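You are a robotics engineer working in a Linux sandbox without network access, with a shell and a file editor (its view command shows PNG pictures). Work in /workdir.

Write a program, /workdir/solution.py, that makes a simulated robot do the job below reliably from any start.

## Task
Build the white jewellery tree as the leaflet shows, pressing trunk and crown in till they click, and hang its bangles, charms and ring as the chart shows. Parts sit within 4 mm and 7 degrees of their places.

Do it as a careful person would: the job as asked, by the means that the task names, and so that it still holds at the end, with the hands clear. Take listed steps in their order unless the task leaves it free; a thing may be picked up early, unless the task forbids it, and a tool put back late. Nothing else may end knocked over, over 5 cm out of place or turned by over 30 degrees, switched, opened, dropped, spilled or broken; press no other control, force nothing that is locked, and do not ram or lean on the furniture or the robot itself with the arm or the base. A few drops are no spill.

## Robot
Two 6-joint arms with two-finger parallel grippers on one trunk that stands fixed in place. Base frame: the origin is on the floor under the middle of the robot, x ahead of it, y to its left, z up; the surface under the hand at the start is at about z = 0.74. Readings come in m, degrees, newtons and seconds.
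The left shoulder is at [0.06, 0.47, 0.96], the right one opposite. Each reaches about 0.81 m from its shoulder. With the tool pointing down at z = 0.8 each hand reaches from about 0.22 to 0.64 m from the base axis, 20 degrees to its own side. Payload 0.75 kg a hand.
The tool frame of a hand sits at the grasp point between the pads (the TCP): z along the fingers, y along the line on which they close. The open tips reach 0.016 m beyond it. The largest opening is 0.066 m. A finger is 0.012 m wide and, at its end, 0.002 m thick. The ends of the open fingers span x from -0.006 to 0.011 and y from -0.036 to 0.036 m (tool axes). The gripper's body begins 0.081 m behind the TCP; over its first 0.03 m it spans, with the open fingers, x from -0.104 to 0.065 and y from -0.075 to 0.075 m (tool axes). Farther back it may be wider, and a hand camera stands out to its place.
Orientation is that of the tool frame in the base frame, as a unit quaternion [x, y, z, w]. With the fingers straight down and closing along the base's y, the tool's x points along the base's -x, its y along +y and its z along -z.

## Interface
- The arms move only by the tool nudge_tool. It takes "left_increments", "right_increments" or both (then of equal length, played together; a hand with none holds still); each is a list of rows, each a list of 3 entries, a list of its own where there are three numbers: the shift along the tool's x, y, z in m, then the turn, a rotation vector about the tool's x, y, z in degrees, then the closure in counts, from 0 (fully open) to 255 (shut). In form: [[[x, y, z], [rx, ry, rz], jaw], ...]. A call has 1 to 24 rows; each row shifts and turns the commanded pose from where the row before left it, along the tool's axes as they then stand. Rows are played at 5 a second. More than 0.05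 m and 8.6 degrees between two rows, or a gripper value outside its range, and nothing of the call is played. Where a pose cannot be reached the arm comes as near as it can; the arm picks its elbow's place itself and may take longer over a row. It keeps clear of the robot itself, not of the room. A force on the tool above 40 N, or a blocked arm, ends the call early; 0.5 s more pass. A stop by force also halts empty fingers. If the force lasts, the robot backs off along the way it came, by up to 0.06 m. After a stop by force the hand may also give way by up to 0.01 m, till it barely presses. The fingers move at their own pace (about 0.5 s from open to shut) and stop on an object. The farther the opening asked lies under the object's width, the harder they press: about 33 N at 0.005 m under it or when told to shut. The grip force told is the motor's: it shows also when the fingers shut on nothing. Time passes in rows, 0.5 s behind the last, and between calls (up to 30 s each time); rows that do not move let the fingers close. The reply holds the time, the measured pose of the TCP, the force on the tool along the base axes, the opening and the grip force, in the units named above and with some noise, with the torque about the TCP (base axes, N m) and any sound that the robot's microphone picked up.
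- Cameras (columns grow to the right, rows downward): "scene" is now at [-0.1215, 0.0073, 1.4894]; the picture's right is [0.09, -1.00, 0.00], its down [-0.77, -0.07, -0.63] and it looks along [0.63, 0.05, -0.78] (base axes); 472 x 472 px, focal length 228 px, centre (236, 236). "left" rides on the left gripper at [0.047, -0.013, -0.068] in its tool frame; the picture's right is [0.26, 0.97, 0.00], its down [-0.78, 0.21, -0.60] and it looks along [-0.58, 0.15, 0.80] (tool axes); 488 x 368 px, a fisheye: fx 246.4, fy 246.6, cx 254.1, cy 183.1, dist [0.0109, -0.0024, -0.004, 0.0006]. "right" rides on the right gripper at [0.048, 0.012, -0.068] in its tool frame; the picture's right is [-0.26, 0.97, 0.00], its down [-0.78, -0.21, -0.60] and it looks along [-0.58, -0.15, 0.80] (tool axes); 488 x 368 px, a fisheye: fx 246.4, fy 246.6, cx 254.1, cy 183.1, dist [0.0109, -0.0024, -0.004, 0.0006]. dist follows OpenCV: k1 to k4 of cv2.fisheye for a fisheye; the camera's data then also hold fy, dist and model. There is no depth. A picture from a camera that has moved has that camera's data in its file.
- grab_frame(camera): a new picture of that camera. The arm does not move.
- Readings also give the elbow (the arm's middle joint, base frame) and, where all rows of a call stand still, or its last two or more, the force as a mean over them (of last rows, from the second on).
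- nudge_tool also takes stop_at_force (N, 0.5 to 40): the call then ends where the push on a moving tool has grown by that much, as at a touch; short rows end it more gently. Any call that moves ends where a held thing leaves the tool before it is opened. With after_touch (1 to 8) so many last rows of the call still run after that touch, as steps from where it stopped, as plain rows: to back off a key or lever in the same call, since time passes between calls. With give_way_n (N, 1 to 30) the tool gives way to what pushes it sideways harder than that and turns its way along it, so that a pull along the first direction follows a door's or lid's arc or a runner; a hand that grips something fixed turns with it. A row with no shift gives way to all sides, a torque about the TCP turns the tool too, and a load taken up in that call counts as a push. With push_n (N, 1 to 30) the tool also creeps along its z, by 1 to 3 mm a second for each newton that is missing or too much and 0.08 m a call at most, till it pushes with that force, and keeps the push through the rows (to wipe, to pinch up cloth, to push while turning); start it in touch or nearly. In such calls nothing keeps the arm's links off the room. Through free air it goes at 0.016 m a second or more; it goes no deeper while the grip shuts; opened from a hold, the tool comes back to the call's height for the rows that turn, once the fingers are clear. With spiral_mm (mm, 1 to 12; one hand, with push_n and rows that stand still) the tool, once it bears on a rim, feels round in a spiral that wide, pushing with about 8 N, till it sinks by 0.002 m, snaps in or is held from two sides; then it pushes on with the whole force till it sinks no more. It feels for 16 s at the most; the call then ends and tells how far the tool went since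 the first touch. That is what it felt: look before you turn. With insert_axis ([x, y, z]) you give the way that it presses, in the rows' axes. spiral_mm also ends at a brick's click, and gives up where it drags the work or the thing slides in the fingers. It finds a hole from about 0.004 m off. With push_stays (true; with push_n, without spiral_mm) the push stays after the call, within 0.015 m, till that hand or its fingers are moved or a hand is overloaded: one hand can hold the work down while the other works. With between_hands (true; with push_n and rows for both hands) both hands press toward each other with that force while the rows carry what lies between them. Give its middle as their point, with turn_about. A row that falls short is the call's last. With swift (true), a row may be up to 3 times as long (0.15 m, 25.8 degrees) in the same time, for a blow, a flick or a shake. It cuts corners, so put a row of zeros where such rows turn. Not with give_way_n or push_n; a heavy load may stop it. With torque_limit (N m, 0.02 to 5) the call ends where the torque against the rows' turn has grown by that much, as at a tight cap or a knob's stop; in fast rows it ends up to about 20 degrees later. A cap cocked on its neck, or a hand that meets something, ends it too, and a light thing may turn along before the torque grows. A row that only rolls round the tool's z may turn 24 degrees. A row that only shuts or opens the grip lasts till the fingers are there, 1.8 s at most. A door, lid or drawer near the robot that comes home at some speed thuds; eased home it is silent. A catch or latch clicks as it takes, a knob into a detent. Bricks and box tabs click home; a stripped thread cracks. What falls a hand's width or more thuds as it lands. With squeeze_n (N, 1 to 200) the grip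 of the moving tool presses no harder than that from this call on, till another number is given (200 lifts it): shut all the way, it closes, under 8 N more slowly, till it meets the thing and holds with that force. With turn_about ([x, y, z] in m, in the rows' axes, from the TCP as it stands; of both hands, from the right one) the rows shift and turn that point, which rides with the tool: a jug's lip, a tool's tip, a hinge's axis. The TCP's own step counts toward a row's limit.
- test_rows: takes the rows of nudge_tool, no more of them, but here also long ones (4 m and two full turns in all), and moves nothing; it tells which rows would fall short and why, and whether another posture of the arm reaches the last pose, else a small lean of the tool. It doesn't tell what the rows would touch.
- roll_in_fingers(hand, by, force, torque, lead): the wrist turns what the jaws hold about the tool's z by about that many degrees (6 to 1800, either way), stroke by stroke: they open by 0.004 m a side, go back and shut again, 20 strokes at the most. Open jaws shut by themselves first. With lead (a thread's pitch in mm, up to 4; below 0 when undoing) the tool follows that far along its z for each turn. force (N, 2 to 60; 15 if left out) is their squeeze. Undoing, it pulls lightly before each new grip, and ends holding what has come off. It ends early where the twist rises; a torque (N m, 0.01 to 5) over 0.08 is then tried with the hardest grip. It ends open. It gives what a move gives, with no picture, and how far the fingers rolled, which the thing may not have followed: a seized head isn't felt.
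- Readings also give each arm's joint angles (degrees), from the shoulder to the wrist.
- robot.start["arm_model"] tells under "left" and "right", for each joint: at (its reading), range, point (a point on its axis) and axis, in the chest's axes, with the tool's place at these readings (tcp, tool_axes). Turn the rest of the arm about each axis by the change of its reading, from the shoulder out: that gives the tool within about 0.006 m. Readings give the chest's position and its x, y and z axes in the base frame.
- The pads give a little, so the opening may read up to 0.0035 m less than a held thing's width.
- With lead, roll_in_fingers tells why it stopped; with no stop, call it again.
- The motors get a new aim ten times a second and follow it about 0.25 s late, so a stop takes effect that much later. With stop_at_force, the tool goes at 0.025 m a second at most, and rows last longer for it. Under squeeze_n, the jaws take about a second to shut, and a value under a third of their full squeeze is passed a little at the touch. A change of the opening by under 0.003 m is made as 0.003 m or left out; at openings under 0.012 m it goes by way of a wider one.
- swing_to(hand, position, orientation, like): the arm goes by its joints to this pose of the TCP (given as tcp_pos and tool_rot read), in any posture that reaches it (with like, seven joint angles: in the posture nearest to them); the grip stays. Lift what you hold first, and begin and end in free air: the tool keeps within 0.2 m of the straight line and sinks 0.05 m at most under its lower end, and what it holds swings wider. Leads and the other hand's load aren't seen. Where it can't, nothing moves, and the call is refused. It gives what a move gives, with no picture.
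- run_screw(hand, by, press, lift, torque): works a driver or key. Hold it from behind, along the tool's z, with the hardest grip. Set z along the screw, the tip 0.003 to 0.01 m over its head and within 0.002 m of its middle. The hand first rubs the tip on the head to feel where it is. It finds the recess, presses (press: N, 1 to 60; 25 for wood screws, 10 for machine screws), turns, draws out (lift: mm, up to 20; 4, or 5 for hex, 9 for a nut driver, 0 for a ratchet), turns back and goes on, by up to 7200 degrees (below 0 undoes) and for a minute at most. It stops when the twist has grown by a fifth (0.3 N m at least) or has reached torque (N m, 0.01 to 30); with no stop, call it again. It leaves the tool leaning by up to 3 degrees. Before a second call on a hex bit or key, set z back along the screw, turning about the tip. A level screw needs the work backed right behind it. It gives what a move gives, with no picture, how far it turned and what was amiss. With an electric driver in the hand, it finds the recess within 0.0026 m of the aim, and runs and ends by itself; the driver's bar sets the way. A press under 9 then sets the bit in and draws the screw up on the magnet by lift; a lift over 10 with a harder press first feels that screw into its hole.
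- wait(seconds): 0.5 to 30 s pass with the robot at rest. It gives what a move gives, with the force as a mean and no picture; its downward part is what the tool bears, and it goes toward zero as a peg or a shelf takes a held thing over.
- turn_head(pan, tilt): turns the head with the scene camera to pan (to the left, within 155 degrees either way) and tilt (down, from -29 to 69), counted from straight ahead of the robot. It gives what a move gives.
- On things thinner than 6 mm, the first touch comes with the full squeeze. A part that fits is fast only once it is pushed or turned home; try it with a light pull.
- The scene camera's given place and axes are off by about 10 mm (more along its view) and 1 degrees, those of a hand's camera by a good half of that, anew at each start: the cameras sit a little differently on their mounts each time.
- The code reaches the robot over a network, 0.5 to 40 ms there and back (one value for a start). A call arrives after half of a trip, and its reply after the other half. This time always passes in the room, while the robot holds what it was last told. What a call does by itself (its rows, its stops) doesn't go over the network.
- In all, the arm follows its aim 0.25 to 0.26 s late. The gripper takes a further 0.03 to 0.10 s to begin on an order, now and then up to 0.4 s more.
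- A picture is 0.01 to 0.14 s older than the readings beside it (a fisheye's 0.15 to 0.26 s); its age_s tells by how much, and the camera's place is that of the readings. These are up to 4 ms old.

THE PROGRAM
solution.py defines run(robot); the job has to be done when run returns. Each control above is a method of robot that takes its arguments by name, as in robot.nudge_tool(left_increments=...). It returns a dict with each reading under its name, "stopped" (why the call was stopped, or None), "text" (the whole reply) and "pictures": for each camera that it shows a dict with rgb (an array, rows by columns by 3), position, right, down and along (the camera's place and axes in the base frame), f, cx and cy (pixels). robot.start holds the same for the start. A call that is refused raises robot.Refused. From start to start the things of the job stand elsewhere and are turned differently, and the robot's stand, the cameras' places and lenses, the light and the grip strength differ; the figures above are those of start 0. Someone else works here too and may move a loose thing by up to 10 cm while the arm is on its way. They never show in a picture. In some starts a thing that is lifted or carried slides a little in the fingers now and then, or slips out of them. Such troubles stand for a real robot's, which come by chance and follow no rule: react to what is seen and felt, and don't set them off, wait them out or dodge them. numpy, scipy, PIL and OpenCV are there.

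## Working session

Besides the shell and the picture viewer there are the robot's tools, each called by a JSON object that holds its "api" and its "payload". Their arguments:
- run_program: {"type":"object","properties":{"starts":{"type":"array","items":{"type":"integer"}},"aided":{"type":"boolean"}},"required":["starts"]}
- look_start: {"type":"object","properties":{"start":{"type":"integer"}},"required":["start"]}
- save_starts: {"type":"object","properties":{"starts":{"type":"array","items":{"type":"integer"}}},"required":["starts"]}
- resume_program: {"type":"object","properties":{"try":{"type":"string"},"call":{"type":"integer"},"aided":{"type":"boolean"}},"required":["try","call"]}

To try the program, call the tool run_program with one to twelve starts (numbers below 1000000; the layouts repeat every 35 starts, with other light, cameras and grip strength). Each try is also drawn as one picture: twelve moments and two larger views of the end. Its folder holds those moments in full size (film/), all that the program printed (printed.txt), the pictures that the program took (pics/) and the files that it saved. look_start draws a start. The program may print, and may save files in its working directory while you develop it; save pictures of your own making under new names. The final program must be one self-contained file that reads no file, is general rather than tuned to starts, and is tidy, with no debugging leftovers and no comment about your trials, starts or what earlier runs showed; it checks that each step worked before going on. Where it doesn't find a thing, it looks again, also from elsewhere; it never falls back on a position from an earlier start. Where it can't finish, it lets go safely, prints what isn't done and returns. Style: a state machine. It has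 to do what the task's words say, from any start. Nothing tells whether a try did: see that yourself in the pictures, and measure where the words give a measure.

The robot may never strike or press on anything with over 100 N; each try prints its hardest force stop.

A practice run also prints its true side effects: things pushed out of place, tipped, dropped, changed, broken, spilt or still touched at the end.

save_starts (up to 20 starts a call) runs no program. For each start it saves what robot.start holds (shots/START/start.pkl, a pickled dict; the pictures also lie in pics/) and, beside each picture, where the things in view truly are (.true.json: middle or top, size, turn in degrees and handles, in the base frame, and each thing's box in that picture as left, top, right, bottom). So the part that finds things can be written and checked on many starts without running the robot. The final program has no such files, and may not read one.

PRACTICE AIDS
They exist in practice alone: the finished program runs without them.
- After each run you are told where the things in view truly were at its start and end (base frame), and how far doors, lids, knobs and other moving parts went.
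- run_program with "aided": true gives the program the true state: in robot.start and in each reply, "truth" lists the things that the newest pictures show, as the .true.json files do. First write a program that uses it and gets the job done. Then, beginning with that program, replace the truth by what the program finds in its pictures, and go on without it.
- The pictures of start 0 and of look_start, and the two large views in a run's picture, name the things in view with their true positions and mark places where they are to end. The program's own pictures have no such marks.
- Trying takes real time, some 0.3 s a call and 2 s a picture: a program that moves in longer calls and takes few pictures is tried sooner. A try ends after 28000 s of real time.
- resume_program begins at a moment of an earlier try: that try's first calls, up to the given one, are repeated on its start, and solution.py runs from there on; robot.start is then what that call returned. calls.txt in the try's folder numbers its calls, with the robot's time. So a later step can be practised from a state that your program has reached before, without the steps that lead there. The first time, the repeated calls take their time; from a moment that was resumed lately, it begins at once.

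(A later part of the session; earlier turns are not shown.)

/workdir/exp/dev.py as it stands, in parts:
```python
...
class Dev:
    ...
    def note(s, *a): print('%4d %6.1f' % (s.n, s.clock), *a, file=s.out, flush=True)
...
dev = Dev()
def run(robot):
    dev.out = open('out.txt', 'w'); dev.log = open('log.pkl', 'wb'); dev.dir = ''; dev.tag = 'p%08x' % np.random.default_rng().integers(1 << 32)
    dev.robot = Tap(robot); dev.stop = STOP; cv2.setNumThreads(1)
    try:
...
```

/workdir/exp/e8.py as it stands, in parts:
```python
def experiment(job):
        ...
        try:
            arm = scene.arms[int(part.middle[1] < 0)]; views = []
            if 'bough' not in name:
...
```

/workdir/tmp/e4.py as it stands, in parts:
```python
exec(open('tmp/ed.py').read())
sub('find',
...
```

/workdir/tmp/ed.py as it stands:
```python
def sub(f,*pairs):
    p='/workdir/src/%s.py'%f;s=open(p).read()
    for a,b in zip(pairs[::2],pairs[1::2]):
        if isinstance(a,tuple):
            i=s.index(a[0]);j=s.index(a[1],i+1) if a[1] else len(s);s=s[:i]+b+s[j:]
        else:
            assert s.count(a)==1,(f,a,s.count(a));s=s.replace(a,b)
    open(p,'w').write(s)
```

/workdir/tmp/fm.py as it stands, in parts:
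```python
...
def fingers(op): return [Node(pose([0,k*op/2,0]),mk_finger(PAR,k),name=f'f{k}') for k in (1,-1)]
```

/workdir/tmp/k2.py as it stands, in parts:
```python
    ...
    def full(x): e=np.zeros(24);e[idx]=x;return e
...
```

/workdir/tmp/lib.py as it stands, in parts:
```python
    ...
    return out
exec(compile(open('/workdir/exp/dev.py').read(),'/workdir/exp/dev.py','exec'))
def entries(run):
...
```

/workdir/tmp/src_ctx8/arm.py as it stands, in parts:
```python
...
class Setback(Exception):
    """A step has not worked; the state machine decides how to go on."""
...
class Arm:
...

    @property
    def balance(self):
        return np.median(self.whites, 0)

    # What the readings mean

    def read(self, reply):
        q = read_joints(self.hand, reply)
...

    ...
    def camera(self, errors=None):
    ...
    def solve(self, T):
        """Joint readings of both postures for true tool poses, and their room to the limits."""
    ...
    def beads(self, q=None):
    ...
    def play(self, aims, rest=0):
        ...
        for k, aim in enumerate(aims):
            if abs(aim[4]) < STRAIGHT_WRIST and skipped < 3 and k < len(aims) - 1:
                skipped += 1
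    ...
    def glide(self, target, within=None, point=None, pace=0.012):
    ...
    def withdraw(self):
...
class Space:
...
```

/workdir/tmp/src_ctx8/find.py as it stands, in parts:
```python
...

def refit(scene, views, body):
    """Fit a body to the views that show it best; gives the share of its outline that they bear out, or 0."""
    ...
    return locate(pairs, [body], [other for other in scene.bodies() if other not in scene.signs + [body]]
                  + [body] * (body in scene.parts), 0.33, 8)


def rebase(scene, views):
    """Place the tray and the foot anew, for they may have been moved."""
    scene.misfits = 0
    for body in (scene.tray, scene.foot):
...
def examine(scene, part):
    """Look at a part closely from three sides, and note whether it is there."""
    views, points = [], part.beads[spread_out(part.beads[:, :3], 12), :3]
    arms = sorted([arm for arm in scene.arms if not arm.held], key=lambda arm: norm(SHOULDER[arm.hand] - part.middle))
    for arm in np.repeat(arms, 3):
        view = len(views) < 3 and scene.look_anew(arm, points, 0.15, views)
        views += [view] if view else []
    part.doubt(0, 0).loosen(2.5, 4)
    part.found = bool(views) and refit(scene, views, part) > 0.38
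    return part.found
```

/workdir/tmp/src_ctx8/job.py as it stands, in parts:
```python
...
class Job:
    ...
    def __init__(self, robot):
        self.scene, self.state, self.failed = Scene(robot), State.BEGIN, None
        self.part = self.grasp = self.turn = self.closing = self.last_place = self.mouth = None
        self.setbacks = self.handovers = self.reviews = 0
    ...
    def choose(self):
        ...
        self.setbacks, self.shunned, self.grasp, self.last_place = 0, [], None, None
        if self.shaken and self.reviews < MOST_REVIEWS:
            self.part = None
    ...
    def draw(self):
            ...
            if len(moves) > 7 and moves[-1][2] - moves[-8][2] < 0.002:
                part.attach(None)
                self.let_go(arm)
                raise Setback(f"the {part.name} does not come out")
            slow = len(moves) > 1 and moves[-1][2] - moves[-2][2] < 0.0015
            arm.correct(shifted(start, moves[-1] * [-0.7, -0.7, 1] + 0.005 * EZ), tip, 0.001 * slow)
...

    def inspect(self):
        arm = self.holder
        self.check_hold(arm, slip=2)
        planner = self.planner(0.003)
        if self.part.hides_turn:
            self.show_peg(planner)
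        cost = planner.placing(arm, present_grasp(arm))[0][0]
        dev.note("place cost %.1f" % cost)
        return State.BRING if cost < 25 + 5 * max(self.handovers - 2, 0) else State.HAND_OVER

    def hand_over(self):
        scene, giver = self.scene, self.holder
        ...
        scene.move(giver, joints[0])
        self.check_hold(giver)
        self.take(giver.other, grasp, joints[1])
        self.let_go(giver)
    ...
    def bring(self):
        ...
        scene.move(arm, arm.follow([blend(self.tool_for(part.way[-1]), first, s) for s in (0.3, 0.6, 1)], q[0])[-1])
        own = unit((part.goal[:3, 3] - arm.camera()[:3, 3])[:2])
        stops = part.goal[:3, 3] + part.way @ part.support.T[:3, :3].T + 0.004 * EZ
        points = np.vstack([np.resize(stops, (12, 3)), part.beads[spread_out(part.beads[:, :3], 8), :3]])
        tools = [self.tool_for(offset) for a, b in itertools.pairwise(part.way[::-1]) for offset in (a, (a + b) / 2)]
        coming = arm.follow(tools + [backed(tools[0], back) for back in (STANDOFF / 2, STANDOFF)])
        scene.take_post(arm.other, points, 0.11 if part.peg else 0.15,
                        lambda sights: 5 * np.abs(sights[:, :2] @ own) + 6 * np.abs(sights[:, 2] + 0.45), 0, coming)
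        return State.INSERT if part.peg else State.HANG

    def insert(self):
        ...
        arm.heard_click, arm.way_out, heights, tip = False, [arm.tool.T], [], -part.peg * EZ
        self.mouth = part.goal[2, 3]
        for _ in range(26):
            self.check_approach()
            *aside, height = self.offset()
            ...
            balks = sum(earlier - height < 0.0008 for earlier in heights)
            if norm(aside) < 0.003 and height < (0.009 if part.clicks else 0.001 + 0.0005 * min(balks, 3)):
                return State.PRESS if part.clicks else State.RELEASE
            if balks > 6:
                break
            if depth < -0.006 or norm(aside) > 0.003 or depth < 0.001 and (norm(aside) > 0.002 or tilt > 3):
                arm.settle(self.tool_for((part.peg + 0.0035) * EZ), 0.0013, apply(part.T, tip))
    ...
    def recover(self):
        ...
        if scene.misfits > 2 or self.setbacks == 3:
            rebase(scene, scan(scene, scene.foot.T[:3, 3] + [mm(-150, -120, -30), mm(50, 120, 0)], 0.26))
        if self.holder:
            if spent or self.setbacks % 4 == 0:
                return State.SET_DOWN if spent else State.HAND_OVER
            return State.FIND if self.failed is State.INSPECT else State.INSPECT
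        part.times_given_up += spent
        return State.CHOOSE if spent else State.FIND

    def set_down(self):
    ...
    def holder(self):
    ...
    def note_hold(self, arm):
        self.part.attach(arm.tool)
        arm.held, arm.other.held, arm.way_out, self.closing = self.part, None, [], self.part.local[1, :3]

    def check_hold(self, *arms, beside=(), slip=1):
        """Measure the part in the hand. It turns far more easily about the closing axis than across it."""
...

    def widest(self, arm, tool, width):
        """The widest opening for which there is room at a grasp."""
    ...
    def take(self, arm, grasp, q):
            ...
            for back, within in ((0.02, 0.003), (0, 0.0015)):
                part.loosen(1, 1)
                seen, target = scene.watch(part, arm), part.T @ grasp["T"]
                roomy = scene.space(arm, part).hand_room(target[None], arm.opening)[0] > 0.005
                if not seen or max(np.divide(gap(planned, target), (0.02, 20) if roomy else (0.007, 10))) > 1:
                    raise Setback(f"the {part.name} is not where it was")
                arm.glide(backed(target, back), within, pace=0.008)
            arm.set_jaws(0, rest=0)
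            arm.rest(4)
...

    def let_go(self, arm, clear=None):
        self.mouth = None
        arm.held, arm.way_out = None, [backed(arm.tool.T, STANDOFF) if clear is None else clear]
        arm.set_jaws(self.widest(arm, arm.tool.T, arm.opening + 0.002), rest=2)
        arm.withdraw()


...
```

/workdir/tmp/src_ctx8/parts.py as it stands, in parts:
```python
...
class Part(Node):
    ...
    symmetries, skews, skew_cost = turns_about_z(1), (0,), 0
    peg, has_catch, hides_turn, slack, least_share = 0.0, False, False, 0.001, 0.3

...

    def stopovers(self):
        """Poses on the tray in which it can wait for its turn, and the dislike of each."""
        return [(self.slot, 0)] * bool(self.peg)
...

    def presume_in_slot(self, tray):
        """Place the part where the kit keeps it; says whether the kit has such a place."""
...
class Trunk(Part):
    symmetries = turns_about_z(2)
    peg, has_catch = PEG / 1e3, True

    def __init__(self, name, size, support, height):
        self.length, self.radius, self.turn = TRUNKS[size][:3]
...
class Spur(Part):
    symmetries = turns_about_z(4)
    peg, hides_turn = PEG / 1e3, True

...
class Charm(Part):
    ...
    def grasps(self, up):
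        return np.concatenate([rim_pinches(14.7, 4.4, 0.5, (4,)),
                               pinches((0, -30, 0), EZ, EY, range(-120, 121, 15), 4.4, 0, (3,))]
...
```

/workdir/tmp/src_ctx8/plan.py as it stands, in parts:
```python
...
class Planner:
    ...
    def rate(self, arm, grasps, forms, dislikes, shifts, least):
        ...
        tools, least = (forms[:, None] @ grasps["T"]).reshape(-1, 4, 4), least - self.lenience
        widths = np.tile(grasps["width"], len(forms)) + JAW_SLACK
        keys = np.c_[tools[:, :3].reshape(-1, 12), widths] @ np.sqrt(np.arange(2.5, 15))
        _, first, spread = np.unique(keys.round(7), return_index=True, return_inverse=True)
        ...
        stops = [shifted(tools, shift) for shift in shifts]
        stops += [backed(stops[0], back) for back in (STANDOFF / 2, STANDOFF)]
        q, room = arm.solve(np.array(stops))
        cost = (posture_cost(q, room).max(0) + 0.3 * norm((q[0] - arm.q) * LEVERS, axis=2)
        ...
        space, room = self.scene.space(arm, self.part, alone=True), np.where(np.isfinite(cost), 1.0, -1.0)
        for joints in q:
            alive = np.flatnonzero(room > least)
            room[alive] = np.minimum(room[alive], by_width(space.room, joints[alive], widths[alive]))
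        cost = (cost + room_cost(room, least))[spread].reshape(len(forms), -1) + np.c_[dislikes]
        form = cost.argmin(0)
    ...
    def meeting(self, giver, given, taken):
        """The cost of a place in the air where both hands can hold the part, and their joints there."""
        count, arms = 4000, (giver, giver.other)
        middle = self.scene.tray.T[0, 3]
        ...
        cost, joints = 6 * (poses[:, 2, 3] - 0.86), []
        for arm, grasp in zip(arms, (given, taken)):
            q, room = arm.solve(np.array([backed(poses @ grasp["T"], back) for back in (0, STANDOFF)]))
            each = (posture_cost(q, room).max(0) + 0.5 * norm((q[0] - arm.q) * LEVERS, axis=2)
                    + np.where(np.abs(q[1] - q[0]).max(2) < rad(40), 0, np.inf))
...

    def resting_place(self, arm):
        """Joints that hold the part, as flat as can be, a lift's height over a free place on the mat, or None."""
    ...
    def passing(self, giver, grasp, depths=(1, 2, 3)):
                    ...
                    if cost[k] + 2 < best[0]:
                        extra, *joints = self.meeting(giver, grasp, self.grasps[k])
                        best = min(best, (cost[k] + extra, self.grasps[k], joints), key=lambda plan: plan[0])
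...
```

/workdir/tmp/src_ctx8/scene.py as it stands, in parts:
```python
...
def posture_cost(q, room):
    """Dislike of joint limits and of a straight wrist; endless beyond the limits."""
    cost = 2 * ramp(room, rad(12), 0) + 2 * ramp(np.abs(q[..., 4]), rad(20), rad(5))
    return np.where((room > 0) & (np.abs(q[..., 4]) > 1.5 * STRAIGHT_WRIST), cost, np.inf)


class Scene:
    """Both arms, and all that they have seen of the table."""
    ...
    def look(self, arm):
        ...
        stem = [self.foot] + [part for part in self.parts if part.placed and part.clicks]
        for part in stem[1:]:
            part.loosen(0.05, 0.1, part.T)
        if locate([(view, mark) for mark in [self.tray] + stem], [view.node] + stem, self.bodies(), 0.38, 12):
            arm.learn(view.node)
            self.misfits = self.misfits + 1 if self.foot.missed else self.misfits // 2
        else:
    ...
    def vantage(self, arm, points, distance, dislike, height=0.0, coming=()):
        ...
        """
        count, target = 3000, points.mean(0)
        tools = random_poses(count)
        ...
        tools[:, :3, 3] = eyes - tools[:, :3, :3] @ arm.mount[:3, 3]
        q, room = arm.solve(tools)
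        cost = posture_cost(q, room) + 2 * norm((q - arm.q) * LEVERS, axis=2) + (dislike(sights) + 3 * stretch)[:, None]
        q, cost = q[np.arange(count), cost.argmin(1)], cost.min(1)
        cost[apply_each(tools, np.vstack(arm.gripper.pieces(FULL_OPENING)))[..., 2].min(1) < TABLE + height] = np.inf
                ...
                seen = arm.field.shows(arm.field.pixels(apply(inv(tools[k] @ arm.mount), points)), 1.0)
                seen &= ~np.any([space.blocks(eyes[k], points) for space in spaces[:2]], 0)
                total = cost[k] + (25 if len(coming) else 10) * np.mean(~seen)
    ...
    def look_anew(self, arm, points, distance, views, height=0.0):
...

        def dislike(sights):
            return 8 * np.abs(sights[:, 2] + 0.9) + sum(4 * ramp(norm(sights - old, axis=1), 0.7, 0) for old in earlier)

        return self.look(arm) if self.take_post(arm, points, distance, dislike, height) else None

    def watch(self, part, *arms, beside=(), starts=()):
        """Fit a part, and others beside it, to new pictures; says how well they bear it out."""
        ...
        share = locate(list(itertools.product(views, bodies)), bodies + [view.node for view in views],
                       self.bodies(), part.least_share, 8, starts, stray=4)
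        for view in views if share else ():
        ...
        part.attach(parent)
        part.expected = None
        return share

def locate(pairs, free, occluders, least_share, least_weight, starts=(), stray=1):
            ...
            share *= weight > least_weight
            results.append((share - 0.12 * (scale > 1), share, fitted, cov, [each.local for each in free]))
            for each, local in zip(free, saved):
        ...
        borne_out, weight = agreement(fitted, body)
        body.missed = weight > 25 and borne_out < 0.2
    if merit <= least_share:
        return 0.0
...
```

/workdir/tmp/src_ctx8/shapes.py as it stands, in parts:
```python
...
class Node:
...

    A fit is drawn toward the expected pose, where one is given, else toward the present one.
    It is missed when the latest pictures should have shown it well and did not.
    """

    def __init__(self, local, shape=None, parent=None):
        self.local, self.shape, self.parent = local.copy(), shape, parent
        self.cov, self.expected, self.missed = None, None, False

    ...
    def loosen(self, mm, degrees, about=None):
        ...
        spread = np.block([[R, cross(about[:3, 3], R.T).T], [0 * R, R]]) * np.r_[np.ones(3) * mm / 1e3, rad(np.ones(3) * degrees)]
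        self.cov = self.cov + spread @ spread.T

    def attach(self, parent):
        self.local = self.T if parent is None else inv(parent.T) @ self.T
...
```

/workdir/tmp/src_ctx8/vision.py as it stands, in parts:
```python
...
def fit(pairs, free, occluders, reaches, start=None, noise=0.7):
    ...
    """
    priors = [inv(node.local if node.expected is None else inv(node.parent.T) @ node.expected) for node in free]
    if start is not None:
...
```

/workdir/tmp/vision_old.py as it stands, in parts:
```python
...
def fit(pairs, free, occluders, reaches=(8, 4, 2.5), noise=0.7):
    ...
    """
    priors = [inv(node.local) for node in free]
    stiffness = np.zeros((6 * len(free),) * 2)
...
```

```bash
cd /workdir; cat > tmp/e40.py <<'E'
exec(open('tmp/ed.py').read())
sub('arm','and skipped < 3 and k < len(aims) - 1:','and skipped < 3 and np.abs(aim - self.aim).max() < rad(18) and k < len(aims) - 1:')
sub('scene',
'''    """Dislike of joint limits and of a straight wrist; endless beyond the limits."""
    cost = 2 * ramp(room, rad(12), 0) + 2 * ramp(np.abs(q[..., 4]), rad(20), rad(5))
''','''    """Dislike of joint limits, a straight wrist and a stretched elbow; endless beyond the limits."""
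    cost = 2 * ramp(room, rad(12), 0) + 2 * ramp(np.abs(q[..., 4]), rad(20), rad(5)) + 8 * ramp(q[..., 2], rad(42), rad(26))
''',
'''class Scene:''','''def viewpoints(arm, target, distances):
    """Random tool poses from which a hand's camera faces a point, and their lines of sight."""
    tools = random_poses(len(distances))
    sights = tools[:, :3, :3] @ SIGHT
    return shifted(tools, target - sights * distances[:, None] - tools[:, :3, :3] @ arm.mount[:3, 3]), sights


class Scene:''',
('        count, target = 3000','        q, room = arm.solve(tools)'),
'''        stretch = random.uniform(0, 1, 3000) ** 2
        tools, sights = viewpoints(arm, points.mean(0), distance * (1 + stretch))
''',
'q[np.arange(count), cost.argmin(1)]','q[np.arange(len(q)), cost.argmin(1)]',
'space.blocks(eyes[k], points)','space.blocks((tools[k] @ arm.mount)[:3, 3], points)',
'def watch(self, part, *arms, beside=(), starts=()):','def watch(self, part, *arms, beside=(), starts=(), stray=4):',
'8, starts, stray=4)','8, starts, stray)',
'share - 0.12 * (scale > 1)','share - max(0.12, 12 / (weight + 1)) * (scale > 1)',
'''        body.missed = weight > 25 and borne_out < 0.2
''','''        body.share = borne_out if weight > 25 else 1
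''',
'if self.foot.missed else','if self.foot.share < 0.42 else')
sub('shapes','''    It is missed when the latest pictures should have shown it well and did not.
''','''    Its share tells how well the latest pictures bore it out, if they should have shown it.
''','self.cov, self.expected, self.missed = None, None, False','self.cov, self.expected, self.share = None, None, 1')
sub('plan',
'''        stops += [backed(stops[0], back) for back in (STANDOFF / 2, STANDOFF)]
''','''        stops += [backed(stops[0], back) for back in np.linspace(0, STANDOFF, 4)]
''',
'''        widths = np.tile(grasps["width"], len(forms)) + JAW_SLACK
''','''        widths = np.tile(grasps["width"], len(forms))
''',
'''        for joints in q:
            alive = np.flatnonzero(room > least)
            room[alive] = np.minimum(room[alive], by_width(space.room, joints[alive], widths[alive]))
''','''        for k, joints in enumerate(q):
            alive, slack = np.flatnonzero(room > least), JAW_SLACK * (k >= len(shifts))
            room[alive] = np.minimum(room[alive], by_width(space.room, joints[alive], widths[alive] + slack))
''',
'''        """The cost of a place in the air where both hands can hold the part, and their joints there."""
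''','''        """The cost of a place in the air where both tools can take their poses on the part, and the joints there."""
''',
'''        for arm, grasp in zip(arms, (given, taken)):
            q, room = arm.solve(np.array([backed(poses @ grasp["T"], back) for back in (0, STANDOFF)]))
''','''        for arm, T in zip(arms, (given, taken)):
            q, room = arm.solve(np.array([backed(poses @ np.resize(T, poses.shape), back) for back in (0, STANDOFF)]))
''',
'self.meeting(giver, grasp, self.grasps[k])','self.meeting(giver, grasp["T"], self.grasps["T"][k])',
'''    def resting_place(self, arm):''','''    def showing_place(self, arm, sights):
        """Joints that hold the part where the other hand can look at it along one of some lines in the part's frame."""
        tools, along = viewpoints(arm.other, self.part.shape.beads[:, :3].mean(0), np.full(20000, 0.16))
        _, joints, _ = self.meeting(arm, inv(self.part.local), tools[(along @ sights.T).max(1) > 0.95])
        return arm.q if joints is None else joints

    def way_back(self, arm):
        """Tool poses that lead an opened hand off the part, with the most room on the way."""
        tool, count = arm.tool.T, 80
        bends = unit(np.linspace(0, 1, count)[:, None, None] * random.normal(size=(count, 2, 3)) * [[0.25], [0.9]] - tool[:3, 2])
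        tools = shifted(tool, np.cumsum(np.repeat(bends, (3, 5), 1), 1) * STANDOFF / 8)
        room = self.scene.space(arm).hand_room(tools.reshape(-1, 4, 4), arm.opening).reshape(count, -1)
        q, limits = arm.solve(tools)
        strain = (np.minimum(posture_cost(q, limits), 30) + 5 * np.abs(q - arm.q).max(3) ** 2).min(2).max(1)
        cost = 8 * (ramp(room, 0.01, -0.005) ** 2).sum(1) + 0.3 * strain + 0.5 * (bends @ tool[:3, 2]).sum(1)
        return list(tools[cost.argmin(), [2, -1]])

    def resting_place(self, arm):''')
sub('job',
'self.turn = self.closing = self.last_place','self.turn = self.hold = self.last_place',
'refit(scene, views, part) > 0\n','refit(scene, views, part, 0.33 if part.roams or part is self.part else 0.2) > 0\n',
('    def inspect(self):','        dev.note("place cost'),
'''    def inspect(self):
        """Hold the part up to the other hand's camera, to see just how it sits in the fingers."""
        scene, part, arm = self.scene, self.part, self.holder
        sights = part.telling_sights()
        scene.move(arm, self.planner(0).showing_place(arm, sights))
        scene.take_post(arm.other, part.marks, 0.13,
                        lambda lines: 7 * np.arccos((lines @ part.T[:3, :3] @ sights.T).max(1)) + lines[:, 2])
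        self.check_hold(slip=3, unsure=part.hides_turn)
        self.note_hold(arm)
        cost = self.planner(0.003).placing(arm, present_grasp(arm))[0][0]
''',
'''        self.check_hold(giver)
''','',
('        own = unit((part.goal','        tools = [self.tool_for'),
'''        own, across = unit(part.goal[:3, 3] - arm.camera()[:3, 3]), arm.tool.T[:3, 1] * (not part.peg)
        stops = part.goal[:3, 3] + part.way @ part.support.T[:3, :3].T + 0.004 * EZ
        points = np.vstack([np.resize(stops, (18, 3)), part.marks])
''',
('        scene.take_post(arm.other, points, 0.11','        return State.INSERT if'),
'''
        def dislike(sights):
            return 5 * np.abs(sights[:, :2] @ unit(own[:2])) + 6 * np.abs(sights[:, 2] + 0.45) + 4 * (1 - np.abs(sights @ across))

        scene.take_post(arm.other, points, 0.11 if part.peg else 0.15, dislike, 0, coming)
''',
'''        self.mouth = part.goal[2, 3]
        for _ in range(26):
''','''        for step in range(40):
''',
'''            if norm(aside) < 0.003 and height <''','''            over = norm(aside) < (0.005 if depth > 0.004 else 0.003)
            self.mouth = part.goal[2, 3] if over and depth > 0 else None
            if over and height <''',
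'''            if balks > 6:''','''            if balks > 6 + 3 * (depth > 0.004) or step > 22 and depth < 0.003:''',
'depth < -0.006 or norm(aside) > 0.003 or','depth < -0.006 or not over or',
'''                part.attach(None)
                self.let_go(arm)
                raise Setback(f"the {part.name} does not come out")
''','''                if apply(arm.tool.T, tip)[2] > self.mouth - 0.006:
                    break
                part.attach(None)
                self.let_go(arm)
                raise Setback(f"the {part.name} does not come out")
''',
'''arm.way_out, self.closing = self.part, None, [], self.part.local[1, :3]''','''arm.way_out, self.hold = self.part, None, [], self.part.local''',
('    def check_hold(self','    def widest(self'),
'''    def check_hold(self, beside=(), slip=1, unsure=False):
        """Measure the part in the hand, with both cameras. It turns about the closing axis, but hardly moves otherwise.

        An unsure part may also have any turn about its own axis.
        """
        part, pinch = self.part, self.holder.tool.T @ pose(PINCH)
        part.doubt(0, (0, 0, 60 * unsure)).loosen(slip * np.array([0.6, 0.35, 0.6]), slip * np.array([1, 1.8, 1]), pinch)
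        swivel = rotvec((part.local @ inv(self.hold))[:3, :3]) * EY
        part.expected = pinch @ pose(R=rot(swivel)) @ pose(-PINCH) @ self.hold
        for support in beside:
            support.loosen(0.15, 0.3 * (support is not self.scene.foot), support.T)
        starts = np.outer(rad([-36, -18, 18, 36] * unsure), np.r_[0, 0, 0, EZ])
        if not self.scene.watch(part, *self.scene.arms, beside=beside, starts=starts, stray=2 + 6 / slip):
            raise Setback(f"the {part.name} is not seen in the hand")
        slid = twist(pose(-PINCH) @ part.local @ inv(self.hold) @ pose(PINCH))
        dev.note("slid", slid * U)
        if norm(slid[:3]) > 0.0025 or norm(slid[3::2]) > rad(5):
            self.hold = part.local

    def check_approach(self):
        """Measure the held part against its support."""
        part, arm = self.part, self.holder
        self.check_hold(beside=[part.support] * part.homeward)
        if part.homeward and part.support.share < 0.2:
            self.scene.misfits += 2
            raise Setback(f"the place of the {part.name} is not seen")
        if self.scene.space(arm, part, alone=True).hand_room(self.tool_for(part.way[-1])[None], arm.opening)[0] < -0.003:
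            raise Setback(f"the {part.name} has turned too far in the fingers")

''',
'''                part.loosen(1, 1)
                seen, target = scene.watch(part, arm), part.T @ grasp["T"]
                roomy = scene.space(arm, part).hand_room(target[None], arm.opening)[0] > 0.005
                if not seen or max(np.divide(gap(planned, target), (0.02, 20) if roomy else (0.007, 10))) > 1:
                    raise Setback(f"the {part.name} is not where it was")
                arm.glide(backed(target, back), within, pace=0.008)
''','''                if self.holder:
                    self.check_hold()
                seen, target = self.holder or scene.watch(part.loosen(1, 1), arm), part.T @ grasp["T"]
                if not seen or max(np.divide(gap(planned, target), (0.008, 10))) > 1:
                    raise Setback(f"the {part.name} is not where it was")
                arm.glide(backed(target, back), within, pace=0.008)
''',
('    def let_go(self','\n\ndef run('),
'''    def let_go(self, arm, clear=None):
        arm.held = self.mouth = None
        arm.set_jaws(self.widest(arm, arm.tool.T, arm.opening + 0.002), rest=2)
        arm.way_out = self.planner(0).way_back(arm) if clear is None else [clear]
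        arm.withdraw()
''')
sub('shapes','''        self.cov = self.cov + spread @ spread.T
''','''        self.cov = self.cov + spread @ spread.T
        return self
''','''    @property
    def middle(self):''','''    @property
    def marks(self):
        """A dozen points spread over it."""
        return self.beads[spread_out(self.shape.beads[:, :3], 12), :3]

    @property
    def middle(self):''')
sub('find','def refit(scene, views, body):','def refit(scene, views, body, least_share=0.33):','scene.parts), 0.33, 8)','scene.parts), least_share, 8)',
'views, points = [], part.beads[spread_out(part.beads[:, :3], 12), :3]','views = []','look_anew(arm, points, 0.15','look_anew(arm, part.marks, 0.15',
'''    part.doubt(0, 0).loosen(2.5, 4)
    part.found = bool(views) and refit(scene, views, part) > 0.38
''','''    part.found = bool(views) and refit(scene, views, part.doubt(0, 0).loosen(2.5, 4), 0.38) > 0
''')
sub('parts','peg, has_catch, hides_turn, slack, least_share = 0.0, False, False, 0.001, 0.3','peg, slack, least_share = 0.0, 0.001, 0.3\n    has_catch = hides_turn = roams = False',
'''    def presume_in_slot(self''','''    def telling_sights(self):
        """The lines, in its own frame, along which a second camera best sees how it is held."""
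        return unit([(0, 0.87, -0.5), (0, -0.87, -0.5)]) @ self.local[:3, :3]

    def presume_in_slot(self''',
'''    peg, has_catch = PEG / 1e3, True

    def __init__(self, name''','''    peg, has_catch, roams = PEG / 1e3, True, True

    def __init__(self, name''',
'''    peg, has_catch = PEG / 1e3, True

    def __init__(self, support''','''    peg, has_catch, roams = PEG / 1e3, True, True

    def __init__(self, support''',
'peg, hides_turn = PEG / 1e3, True','peg, hides_turn, roams = PEG / 1e3, True, True',
'''    def stopovers(self):
        return [(pose(mm(x, y, HOLDER_TOP))''','''    def telling_sights(self):
        return unit(0.7 * compass(12) + EZ)

    def stopovers(self):
        return [(pose(mm(x, y, HOLDER_TOP))''',
'rim_pinches(14.7, 4.4, 0.5, (4,))','rim_pinches(14.7, 4.4, 0.5, (6, 4))')
E
python3 tmp/e40.py; sed -n '/^def unit/,/^$/p' src/kin.py; grep -n "missed\|closing" exp/*.py src/*.py | cut -c1-140; sed -n '/def replay/,/^    def /p' exp/dev.py
```

```text
def unit(v):
    v = np.asarray(v, float)
    return v / (norm(v, axis=-1, keepdims=True) + 1e-12)

exp/dev.py:100:        for o in job.scene.parts + [job.scene.tray, job.scene.foot] + [v.node for v in getattr(job.scene, 'views', [])]: o.__
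src/job.py:355:        """Measure the part in the hand, with both cameras. It turns about the closing axis, but hardly moves otherwise.
src/job.py:408:                raise Setback(f"the fingers have missed the {part.name}")
src/parts.py:157:def pinches(centre, closing, toward, tilts, width, cost, depths=(8, 4)):
src/parts.py:160:    y, z = side * closing, np.cos(tilt) * toward + np.sin(tilt) * cross(closing, toward)
    def replay(s, run, n):
        run = glob.glob('/workdir/runs/%s*' % run)[0]; os.makedirs(s.dir, exist_ok=True); s.robot = Replay(run, n)
        return s.load('%s/c%04d.pkl' % (run, n))
dev = Dev()
def run(robot):
    dev.out = open('out.txt', 'w'); dev.log = open('log.pkl', 'wb'); dev.dir = ''; dev.tag = 'p%08x' % np.random.default_rng().integers(1 << 32)
    dev.robot = Tap(robot); dev.stop = STOP; cv2.setNumThreads(1)
    try:
        job = dev.load(RESUME) if RESUME else None
        dev.record('start', {}, robot.start)
        job = job or Job(dev.robot)
        globals().get('experiment', Job.run)(job)
    except Replay.End: pass
    except Exception: dev.note(traceback.format_exc()); print(traceback.format_exc()[-160:])
    dev.note('end wall %.0f cpu %.0f' % (time.time() - dev.t0, time.process_time()))
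```

```bash
cd /workdir; cat > tmp/e41.py <<'E'
exec(open('tmp/ed.py').read())
sub('vision','inv(node.local if node.expected is None else inv(node.parent.T) @ node.expected)','inv(node.local)')
sub('scene','        part.expected = None\n','')
sub('shapes','''    A fit is drawn toward the expected pose, where one is given, else toward the present one.
''','','self.cov, self.expected, self.share = None, None, 1','self.cov, self.share = None, 1')
sub('job',('        part.doubt(0, (0, 0, 60 * unsure))','        for support in beside'),
'''        swivel = rotvec((part.local @ inv(self.hold))[:3, :3]) * EY
        part.local = pose(PINCH, rot(swivel)) @ pose(-PINCH) @ self.hold
        part.doubt(0, (0, 0, 60 * unsure)).loosen(slip * np.array([0.6, 0.35, 0.6]), slip * np.array([1, 1.8, 1]), pinch)
''')
E
python3 tmp/e41.py; sed -n 100p exp/dev.py; cat > tmp/r2.py <<'E'
import glob,re,numpy as np,sys
for d in sorted(glob.glob('runs/%s*'%sys.argv[1])):
    S=[];m=0;al=[]
    for l in open(d+'/out.txt'):
        if 'locate camera' in l and '|' in l and ' True ' in l:
            w=l.split('|')[1].split()
            if len(w)<2: continue
            s,wt=map(float,w[1].split('/'))
            if wt>25:S.append(s)
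            m=m+1 if wt>25 and s<0.42 else m//2
            if m==3: al.append(l.split()[0])
    print(d[5:],len(S),np.percentile(S,[1,5,25,50]).round(2),al)
E
python3 tmp/r2.py 023
```

```text
        for o in job.scene.parts + [job.scene.tray, job.scene.foot] + [v.node for v in getattr(job.scene, 'views', [])]: o.__dict__.setdefault('expected', None); o.__dict__.setdefault('missed', False)
023_start35 266 [0.78 0.87 0.93 0.96] []
023_start37 496 [0.05 0.11 0.44 0.73] ['989', '1132', '1227', '1235', '1727']
023_start40 302 [0.15 0.3  0.66 0.88] ['697', '827', '838']
023_start44 253 [0.78 0.81 0.91 0.94] []
023_start46 301 [0.12 0.52 0.81 0.9 ] ['681', '694']
023_start47 434 [0.81 0.86 0.91 0.95] []
023_start49 370 [0.68 0.74 0.85 0.9 ] []
023_start50 371 [0.32 0.34 0.87 0.93] []
023_start54 405 [0.47 0.54 0.76 0.91] []
023_start57 356 [0.37 0.51 0.73 0.89] ['1378']
```

```bash
cd /workdir; export OMP_NUM_THREADS=1 OPENBLAS_NUM_THREADS=1; cat > tmp/e42.py <<'E'
exec(open('tmp/ed.py').read())
sub('scene','''        for part in stem[1:]:
''','''        play = 0.05 if self.foot.share > 0.65 else 1.0
        self.foot.loosen((play, play, 0), (0, 0, 0.7 * play), self.foot.T)
        for part in stem[1:]:
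''','self.foot.share < 0.42','self.foot.share < 0.5')
sub('job','''        if self.shaken and self.reviews''','''        if scene.misfits > 2:
            rebase(scene)
        if self.shaken and self.reviews''',
'''            rebase(scene, scan(scene, scene.foot.T[:3, 3] + [mm(-150, -120, -30), mm(50, 120, 0)], 0.26))
''','''            rebase(scene)
''')
sub('find','''def rebase(scene, views):
    """Place the tray and the foot anew, for they may have been moved."""
''','''def rebase(scene, views=None):
    """Place the tray and the foot anew, for they may have been moved."""
    views = views or scan(scene, scene.foot.T[:3, 3] + [mm(-150, -120, -30), mm(50, 120, 0)], 0.26)
''')
E
python3 tmp/e42.py; python3 - <<'E'
p='/workdir/exp/dev.py';s=open(p).read()
s=s.replace("o.__dict__.setdefault('expected', None); o.__dict__.setdefault('missed', False)","o.__dict__.setdefault('share', 1)\n        job.__dict__.setdefault('hold', job.part.local if job.part else None)")
open(p,'w').write(s)
E
timeout 570 python3 tmp/smoke.py 023_start44 2>&1 | cut -c1-700
```

```text
BEGIN 0 State.SURVEY 2.3 | 
SURVEY 19 diverged at 21: grab_frame for swing_to 0.1 | 
FIND 50 diverged at 52: nudge_tool for grab_fram 0.1 | FIND 216 diverged at 219: grab_frame for swing_to 0.1 | FIND 915 diverged at 919: grab_frame for swing_to 0.3 | 
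PICK 57 State.DRAW 2.5 | PICK 745 diverged at 751: grab_frame for swing_to 2.4 | PICK 1261 diverged at 1267: grab_frame for nudge_t 1.3 | 
DRAW 64 State.INSPECT 0.0 | DRAW 755 State.INSPECT 0.1 | DRAW 1270 State.INSPECT 0.1 | 
INSPECT 66 diverged at 67: grab_frame for nudge_too 0.2 | INSPECT 709 diverged at 710: grab_frame for nudge_to 0.2 | INSPECT 1272 diverged at 1273: grab_frame for nudge_t 0.3 | 
HAND_OVER 67 diverged at 70: grab_frame for nudge_too 0.6 | HAND_OVER 459 diverged at 465: grab_frame for nudge_to 1.3 | HAND_OVER 1213 diverged at 1216: grab_frame for nudge_t 0.9 | 
BRING 81 State.INSERT 0.3 | BRING 769 State.INSERT 1.0 | BRING 1273 diverged at 1282: grab_frame for swing_t 0.7 | 
INSERT 85 ob.py", line 197, in insert
    self.check_approach()
    ~~~~~~~~~~~~~~~~~~~^^
  File "/workdir/src/job.py", line 378, in check_approach
    self.check_hold(beside=[part.support] * part.homeward)
    ~~~~~~~~~~~~~~~^^^^^^^^^^^^^^^^^^^^^^^^^^^^^^^^^^^^^^^
  File "/workdir/src/job.py", line 362, in check_hold
    swivel = rotvec((part.local @ inv(self.hold))[:3, :3]) * EY
                                  ~~~^^^^^^^^^^^
  File "/workdir/src/kin.py", line 81, in inv
    return pose(-T[:3, :3].T @ T[:3, 3], T[:3, :3].T)
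                 ~^^^^^^^^
TypeError: 'NoneType' object is not subscriptable
 0.0 | INSERT 486 ob.py", line 197, in insert
    self.check_approach()
    ~~~~~~~~~~~~~~~~~~~^^
  File "/workdir/src/job.py", line 378, in check_approach
    self.check_hold(beside=[part.support] * part.homeward)
    ~~~~~~~~~~~~~~~^^^^^^^^^^^^^^^^^^^^^^^^^^^^^^^^^^^^^^^
  File "/workdir/src/job.py", line 362, in check_hold
    swivel = rotvec((part.local @ inv(self.hold))[:3, :3]) * EY
                                  ~~~^^^^^^^^^^^
  File "/workdir/src/kin.py", line 81, in inv
    return pose(-T[:3, :3].T @ T[:3, 3], T[:3, :3].T)
                 ~^^^^^^^^
TypeError: 'NoneType' object is not subscriptable
 0.0 | INSERT 876 ob.py", line 197, in insert
    self.check_approach()
    ~~~~~~~~~~~~~~~~~~~^^
  File "/workdir/src/job.py", line 378, in check_approach
    self.check_hold(beside=[part.support] * part.homeward)
    ~~~~~~~~~~~~~~~^^^^^^^^^^^^^^^^^^^^^^^^^^^^^^^^^^^^^^^
  File "/workdir/src/job.py", line 362, in check_hold
    swivel = rotvec((part.local @ inv(self.hold))[:3, :3]) * EY
                                  ~~~^^^^^^^^^^^
  File "/workdir/src/kin.py", line 81, in inv
    return pose(-T[:3, :3].T @ T[:3, 3], T[:3, :3].T)
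                 ~^^^^^^^^
TypeError: 'NoneType' object is not subscriptable
 0.0 | 
PRESS 103 State.RELEASE 0.0 | PRESS 205 State.RELEASE 0.0 | PRESS 267 State.RELEASE 0.0 | 
RELEASE 106 the right arm is held up 0.1 | RELEASE 845 the left arm is held up 0.1 | RELEASE 1301 the right arm is held up 0.2 | 
VERIFY 110 State.CHOOSE 0.3 | VERIFY 849 State.CHOOSE 0.3 | VERIFY 1305 State.CHOOSE 0.3 | 
HANG 944 /job.py", line 237, in hang
    self.check_approach()
    ~~~~~~~~~~~~~~~~~~~^^
  File "/workdir/src/job.py", line 378, in check_approach
    self.check_hold(beside=[part.support] * part.homeward)
    ~~~~~~~~~~~~~~~^^^^^^^^^^^^^^^^^^^^^^^^^^^^^^^^^^^^^^^
  File "/workdir/src/job.py", line 362, in check_hold
    swivel = rotvec((part.local @ inv(self.hold))[:3, :3]) * EY
                                  ~~~^^^^^^^^^^^
  File "/workdir/src/kin.py", line 81, in inv
    return pose(-T[:3, :3].T @ T[:3, 3], T[:3, :3].T)
                 ~^^^^^^^^
TypeError: 'NoneType' object is not subscriptable
 0.0 | HANG 1111 /job.py", line 237, in hang
    self.check_approach()
    ~~~~~~~~~~~~~~~~~~~^^
  File "/workdir/src/job.py", line 378, in check_approach
    self.check_hold(beside=[part.support] * part.homeward)
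    ~~~~~~~~~~~~~~~^^^^^^^^^^^^^^^^^^^^^^^^^^^^^^^^^^^^^^^
  File "/workdir/src/job.py", line 362, in check_hold
    swivel = rotvec((part.local @ inv(self.hold))[:3, :3]) * EY
                                  ~~~^^^^^^^^^^^
  File "/workdir/src/kin.py", line 81, in inv
    return pose(-T[:3, :3].T @ T[:3, 3], T[:3, :3].T)
                 ~^^^^^^^^
TypeError: 'NoneType' object is not subscriptable
 0.0 | HANG 1281 /job.py", line 237, in hang
    self.check_approach()
    ~~~~~~~~~~~~~~~~~~~^^
  File "/workdir/src/job.py", line 378, in check_approach
    self.check_hold(beside=[part.support] * part.homeward)
    ~~~~~~~~~~~~~~~^^^^^^^^^^^^^^^^^^^^^^^^^^^^^^^^^^^^^^^
  File "/workdir/src/job.py", line 362, in check_hold
    swivel = rotvec((part.local @ inv(self.hold))[:3, :3]) * EY
                                  ~~~^^^^^^^^^^^
  File "/workdir/src/kin.py", line 81, in inv
    return pose(-T[:3, :3].T @ T[:3, 3], T[:3, :3].T)
                 ~^^^^^^^^
TypeError: 'NoneType' object is not subscriptable
 0.0 | 
REVIEW 1307 diverged at 1311: grab_frame for swing_t 0.2 | 
FINISH 1324 State.END 0.1 | 
```

```bash
cd /workdir; export OMP_NUM_THREADS=1 OPENBLAS_NUM_THREADS=1; python3 - <<'E'
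p='/workdir/exp/dev.py';s=open(p).read()
s=s.replace("job.__dict__.setdefault('hold', job.part.local if job.part else None)","if job.__dict__.get('hold') is None: job.hold = job.part.local if job.part else None")
open(p,'w').write(s)
E
sed -i 's/\[-600:\]/[-200:]/' tmp/smoke.py; timeout 570 python3 tmp/smoke.py 023_start44 2>&1 | grep -A6 -E "^(INSERT|HANG)" | cut -c1-250 | head -20
./mk.py final; ./mk.py "stop=any(p.times_given_up>1 for p in job.scene.parts) or dev.clock>3000"; rm -f runs/02[0-2]*/p*.npy
```

```text
INSERT 85 diverged at 86: grab_frame for grab_fram 0.0 | INSERT 486 diverged at 487: grab_frame for grab_fra 0.0 | INSERT 876 diverged at 892: nudge_tool for grab_fra 0.5 | 
PRESS 103 State.RELEASE 0.0 | PRESS 205 State.RELEASE 0.0 | PRESS 267 State.RELEASE 0.0 | 
RELEASE 106 the right arm is held up 0.2 | RELEASE 845 the left arm is held up 0.2 | RELEASE 1301 the right arm is held up 0.2 | 
VERIFY 110 State.CHOOSE 0.4 | VERIFY 849 State.CHOOSE 0.4 | VERIFY 1305 State.CHOOSE 0.3 | 
HANG 944 diverged at 945: grab_frame for grab_fra 0.1 | HANG 1111 diverged at 1112: grab_frame for grab_fr 0.1 | HANG 1281 diverged at 1282: grab_frame for grab_fr 0.1 | 
REVIEW 1307 diverged at 1311: grab_frame for swing_t 0.2 | 
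FINISH 1324 State.END 0.1 | 
2654 lines
2831 lines
```

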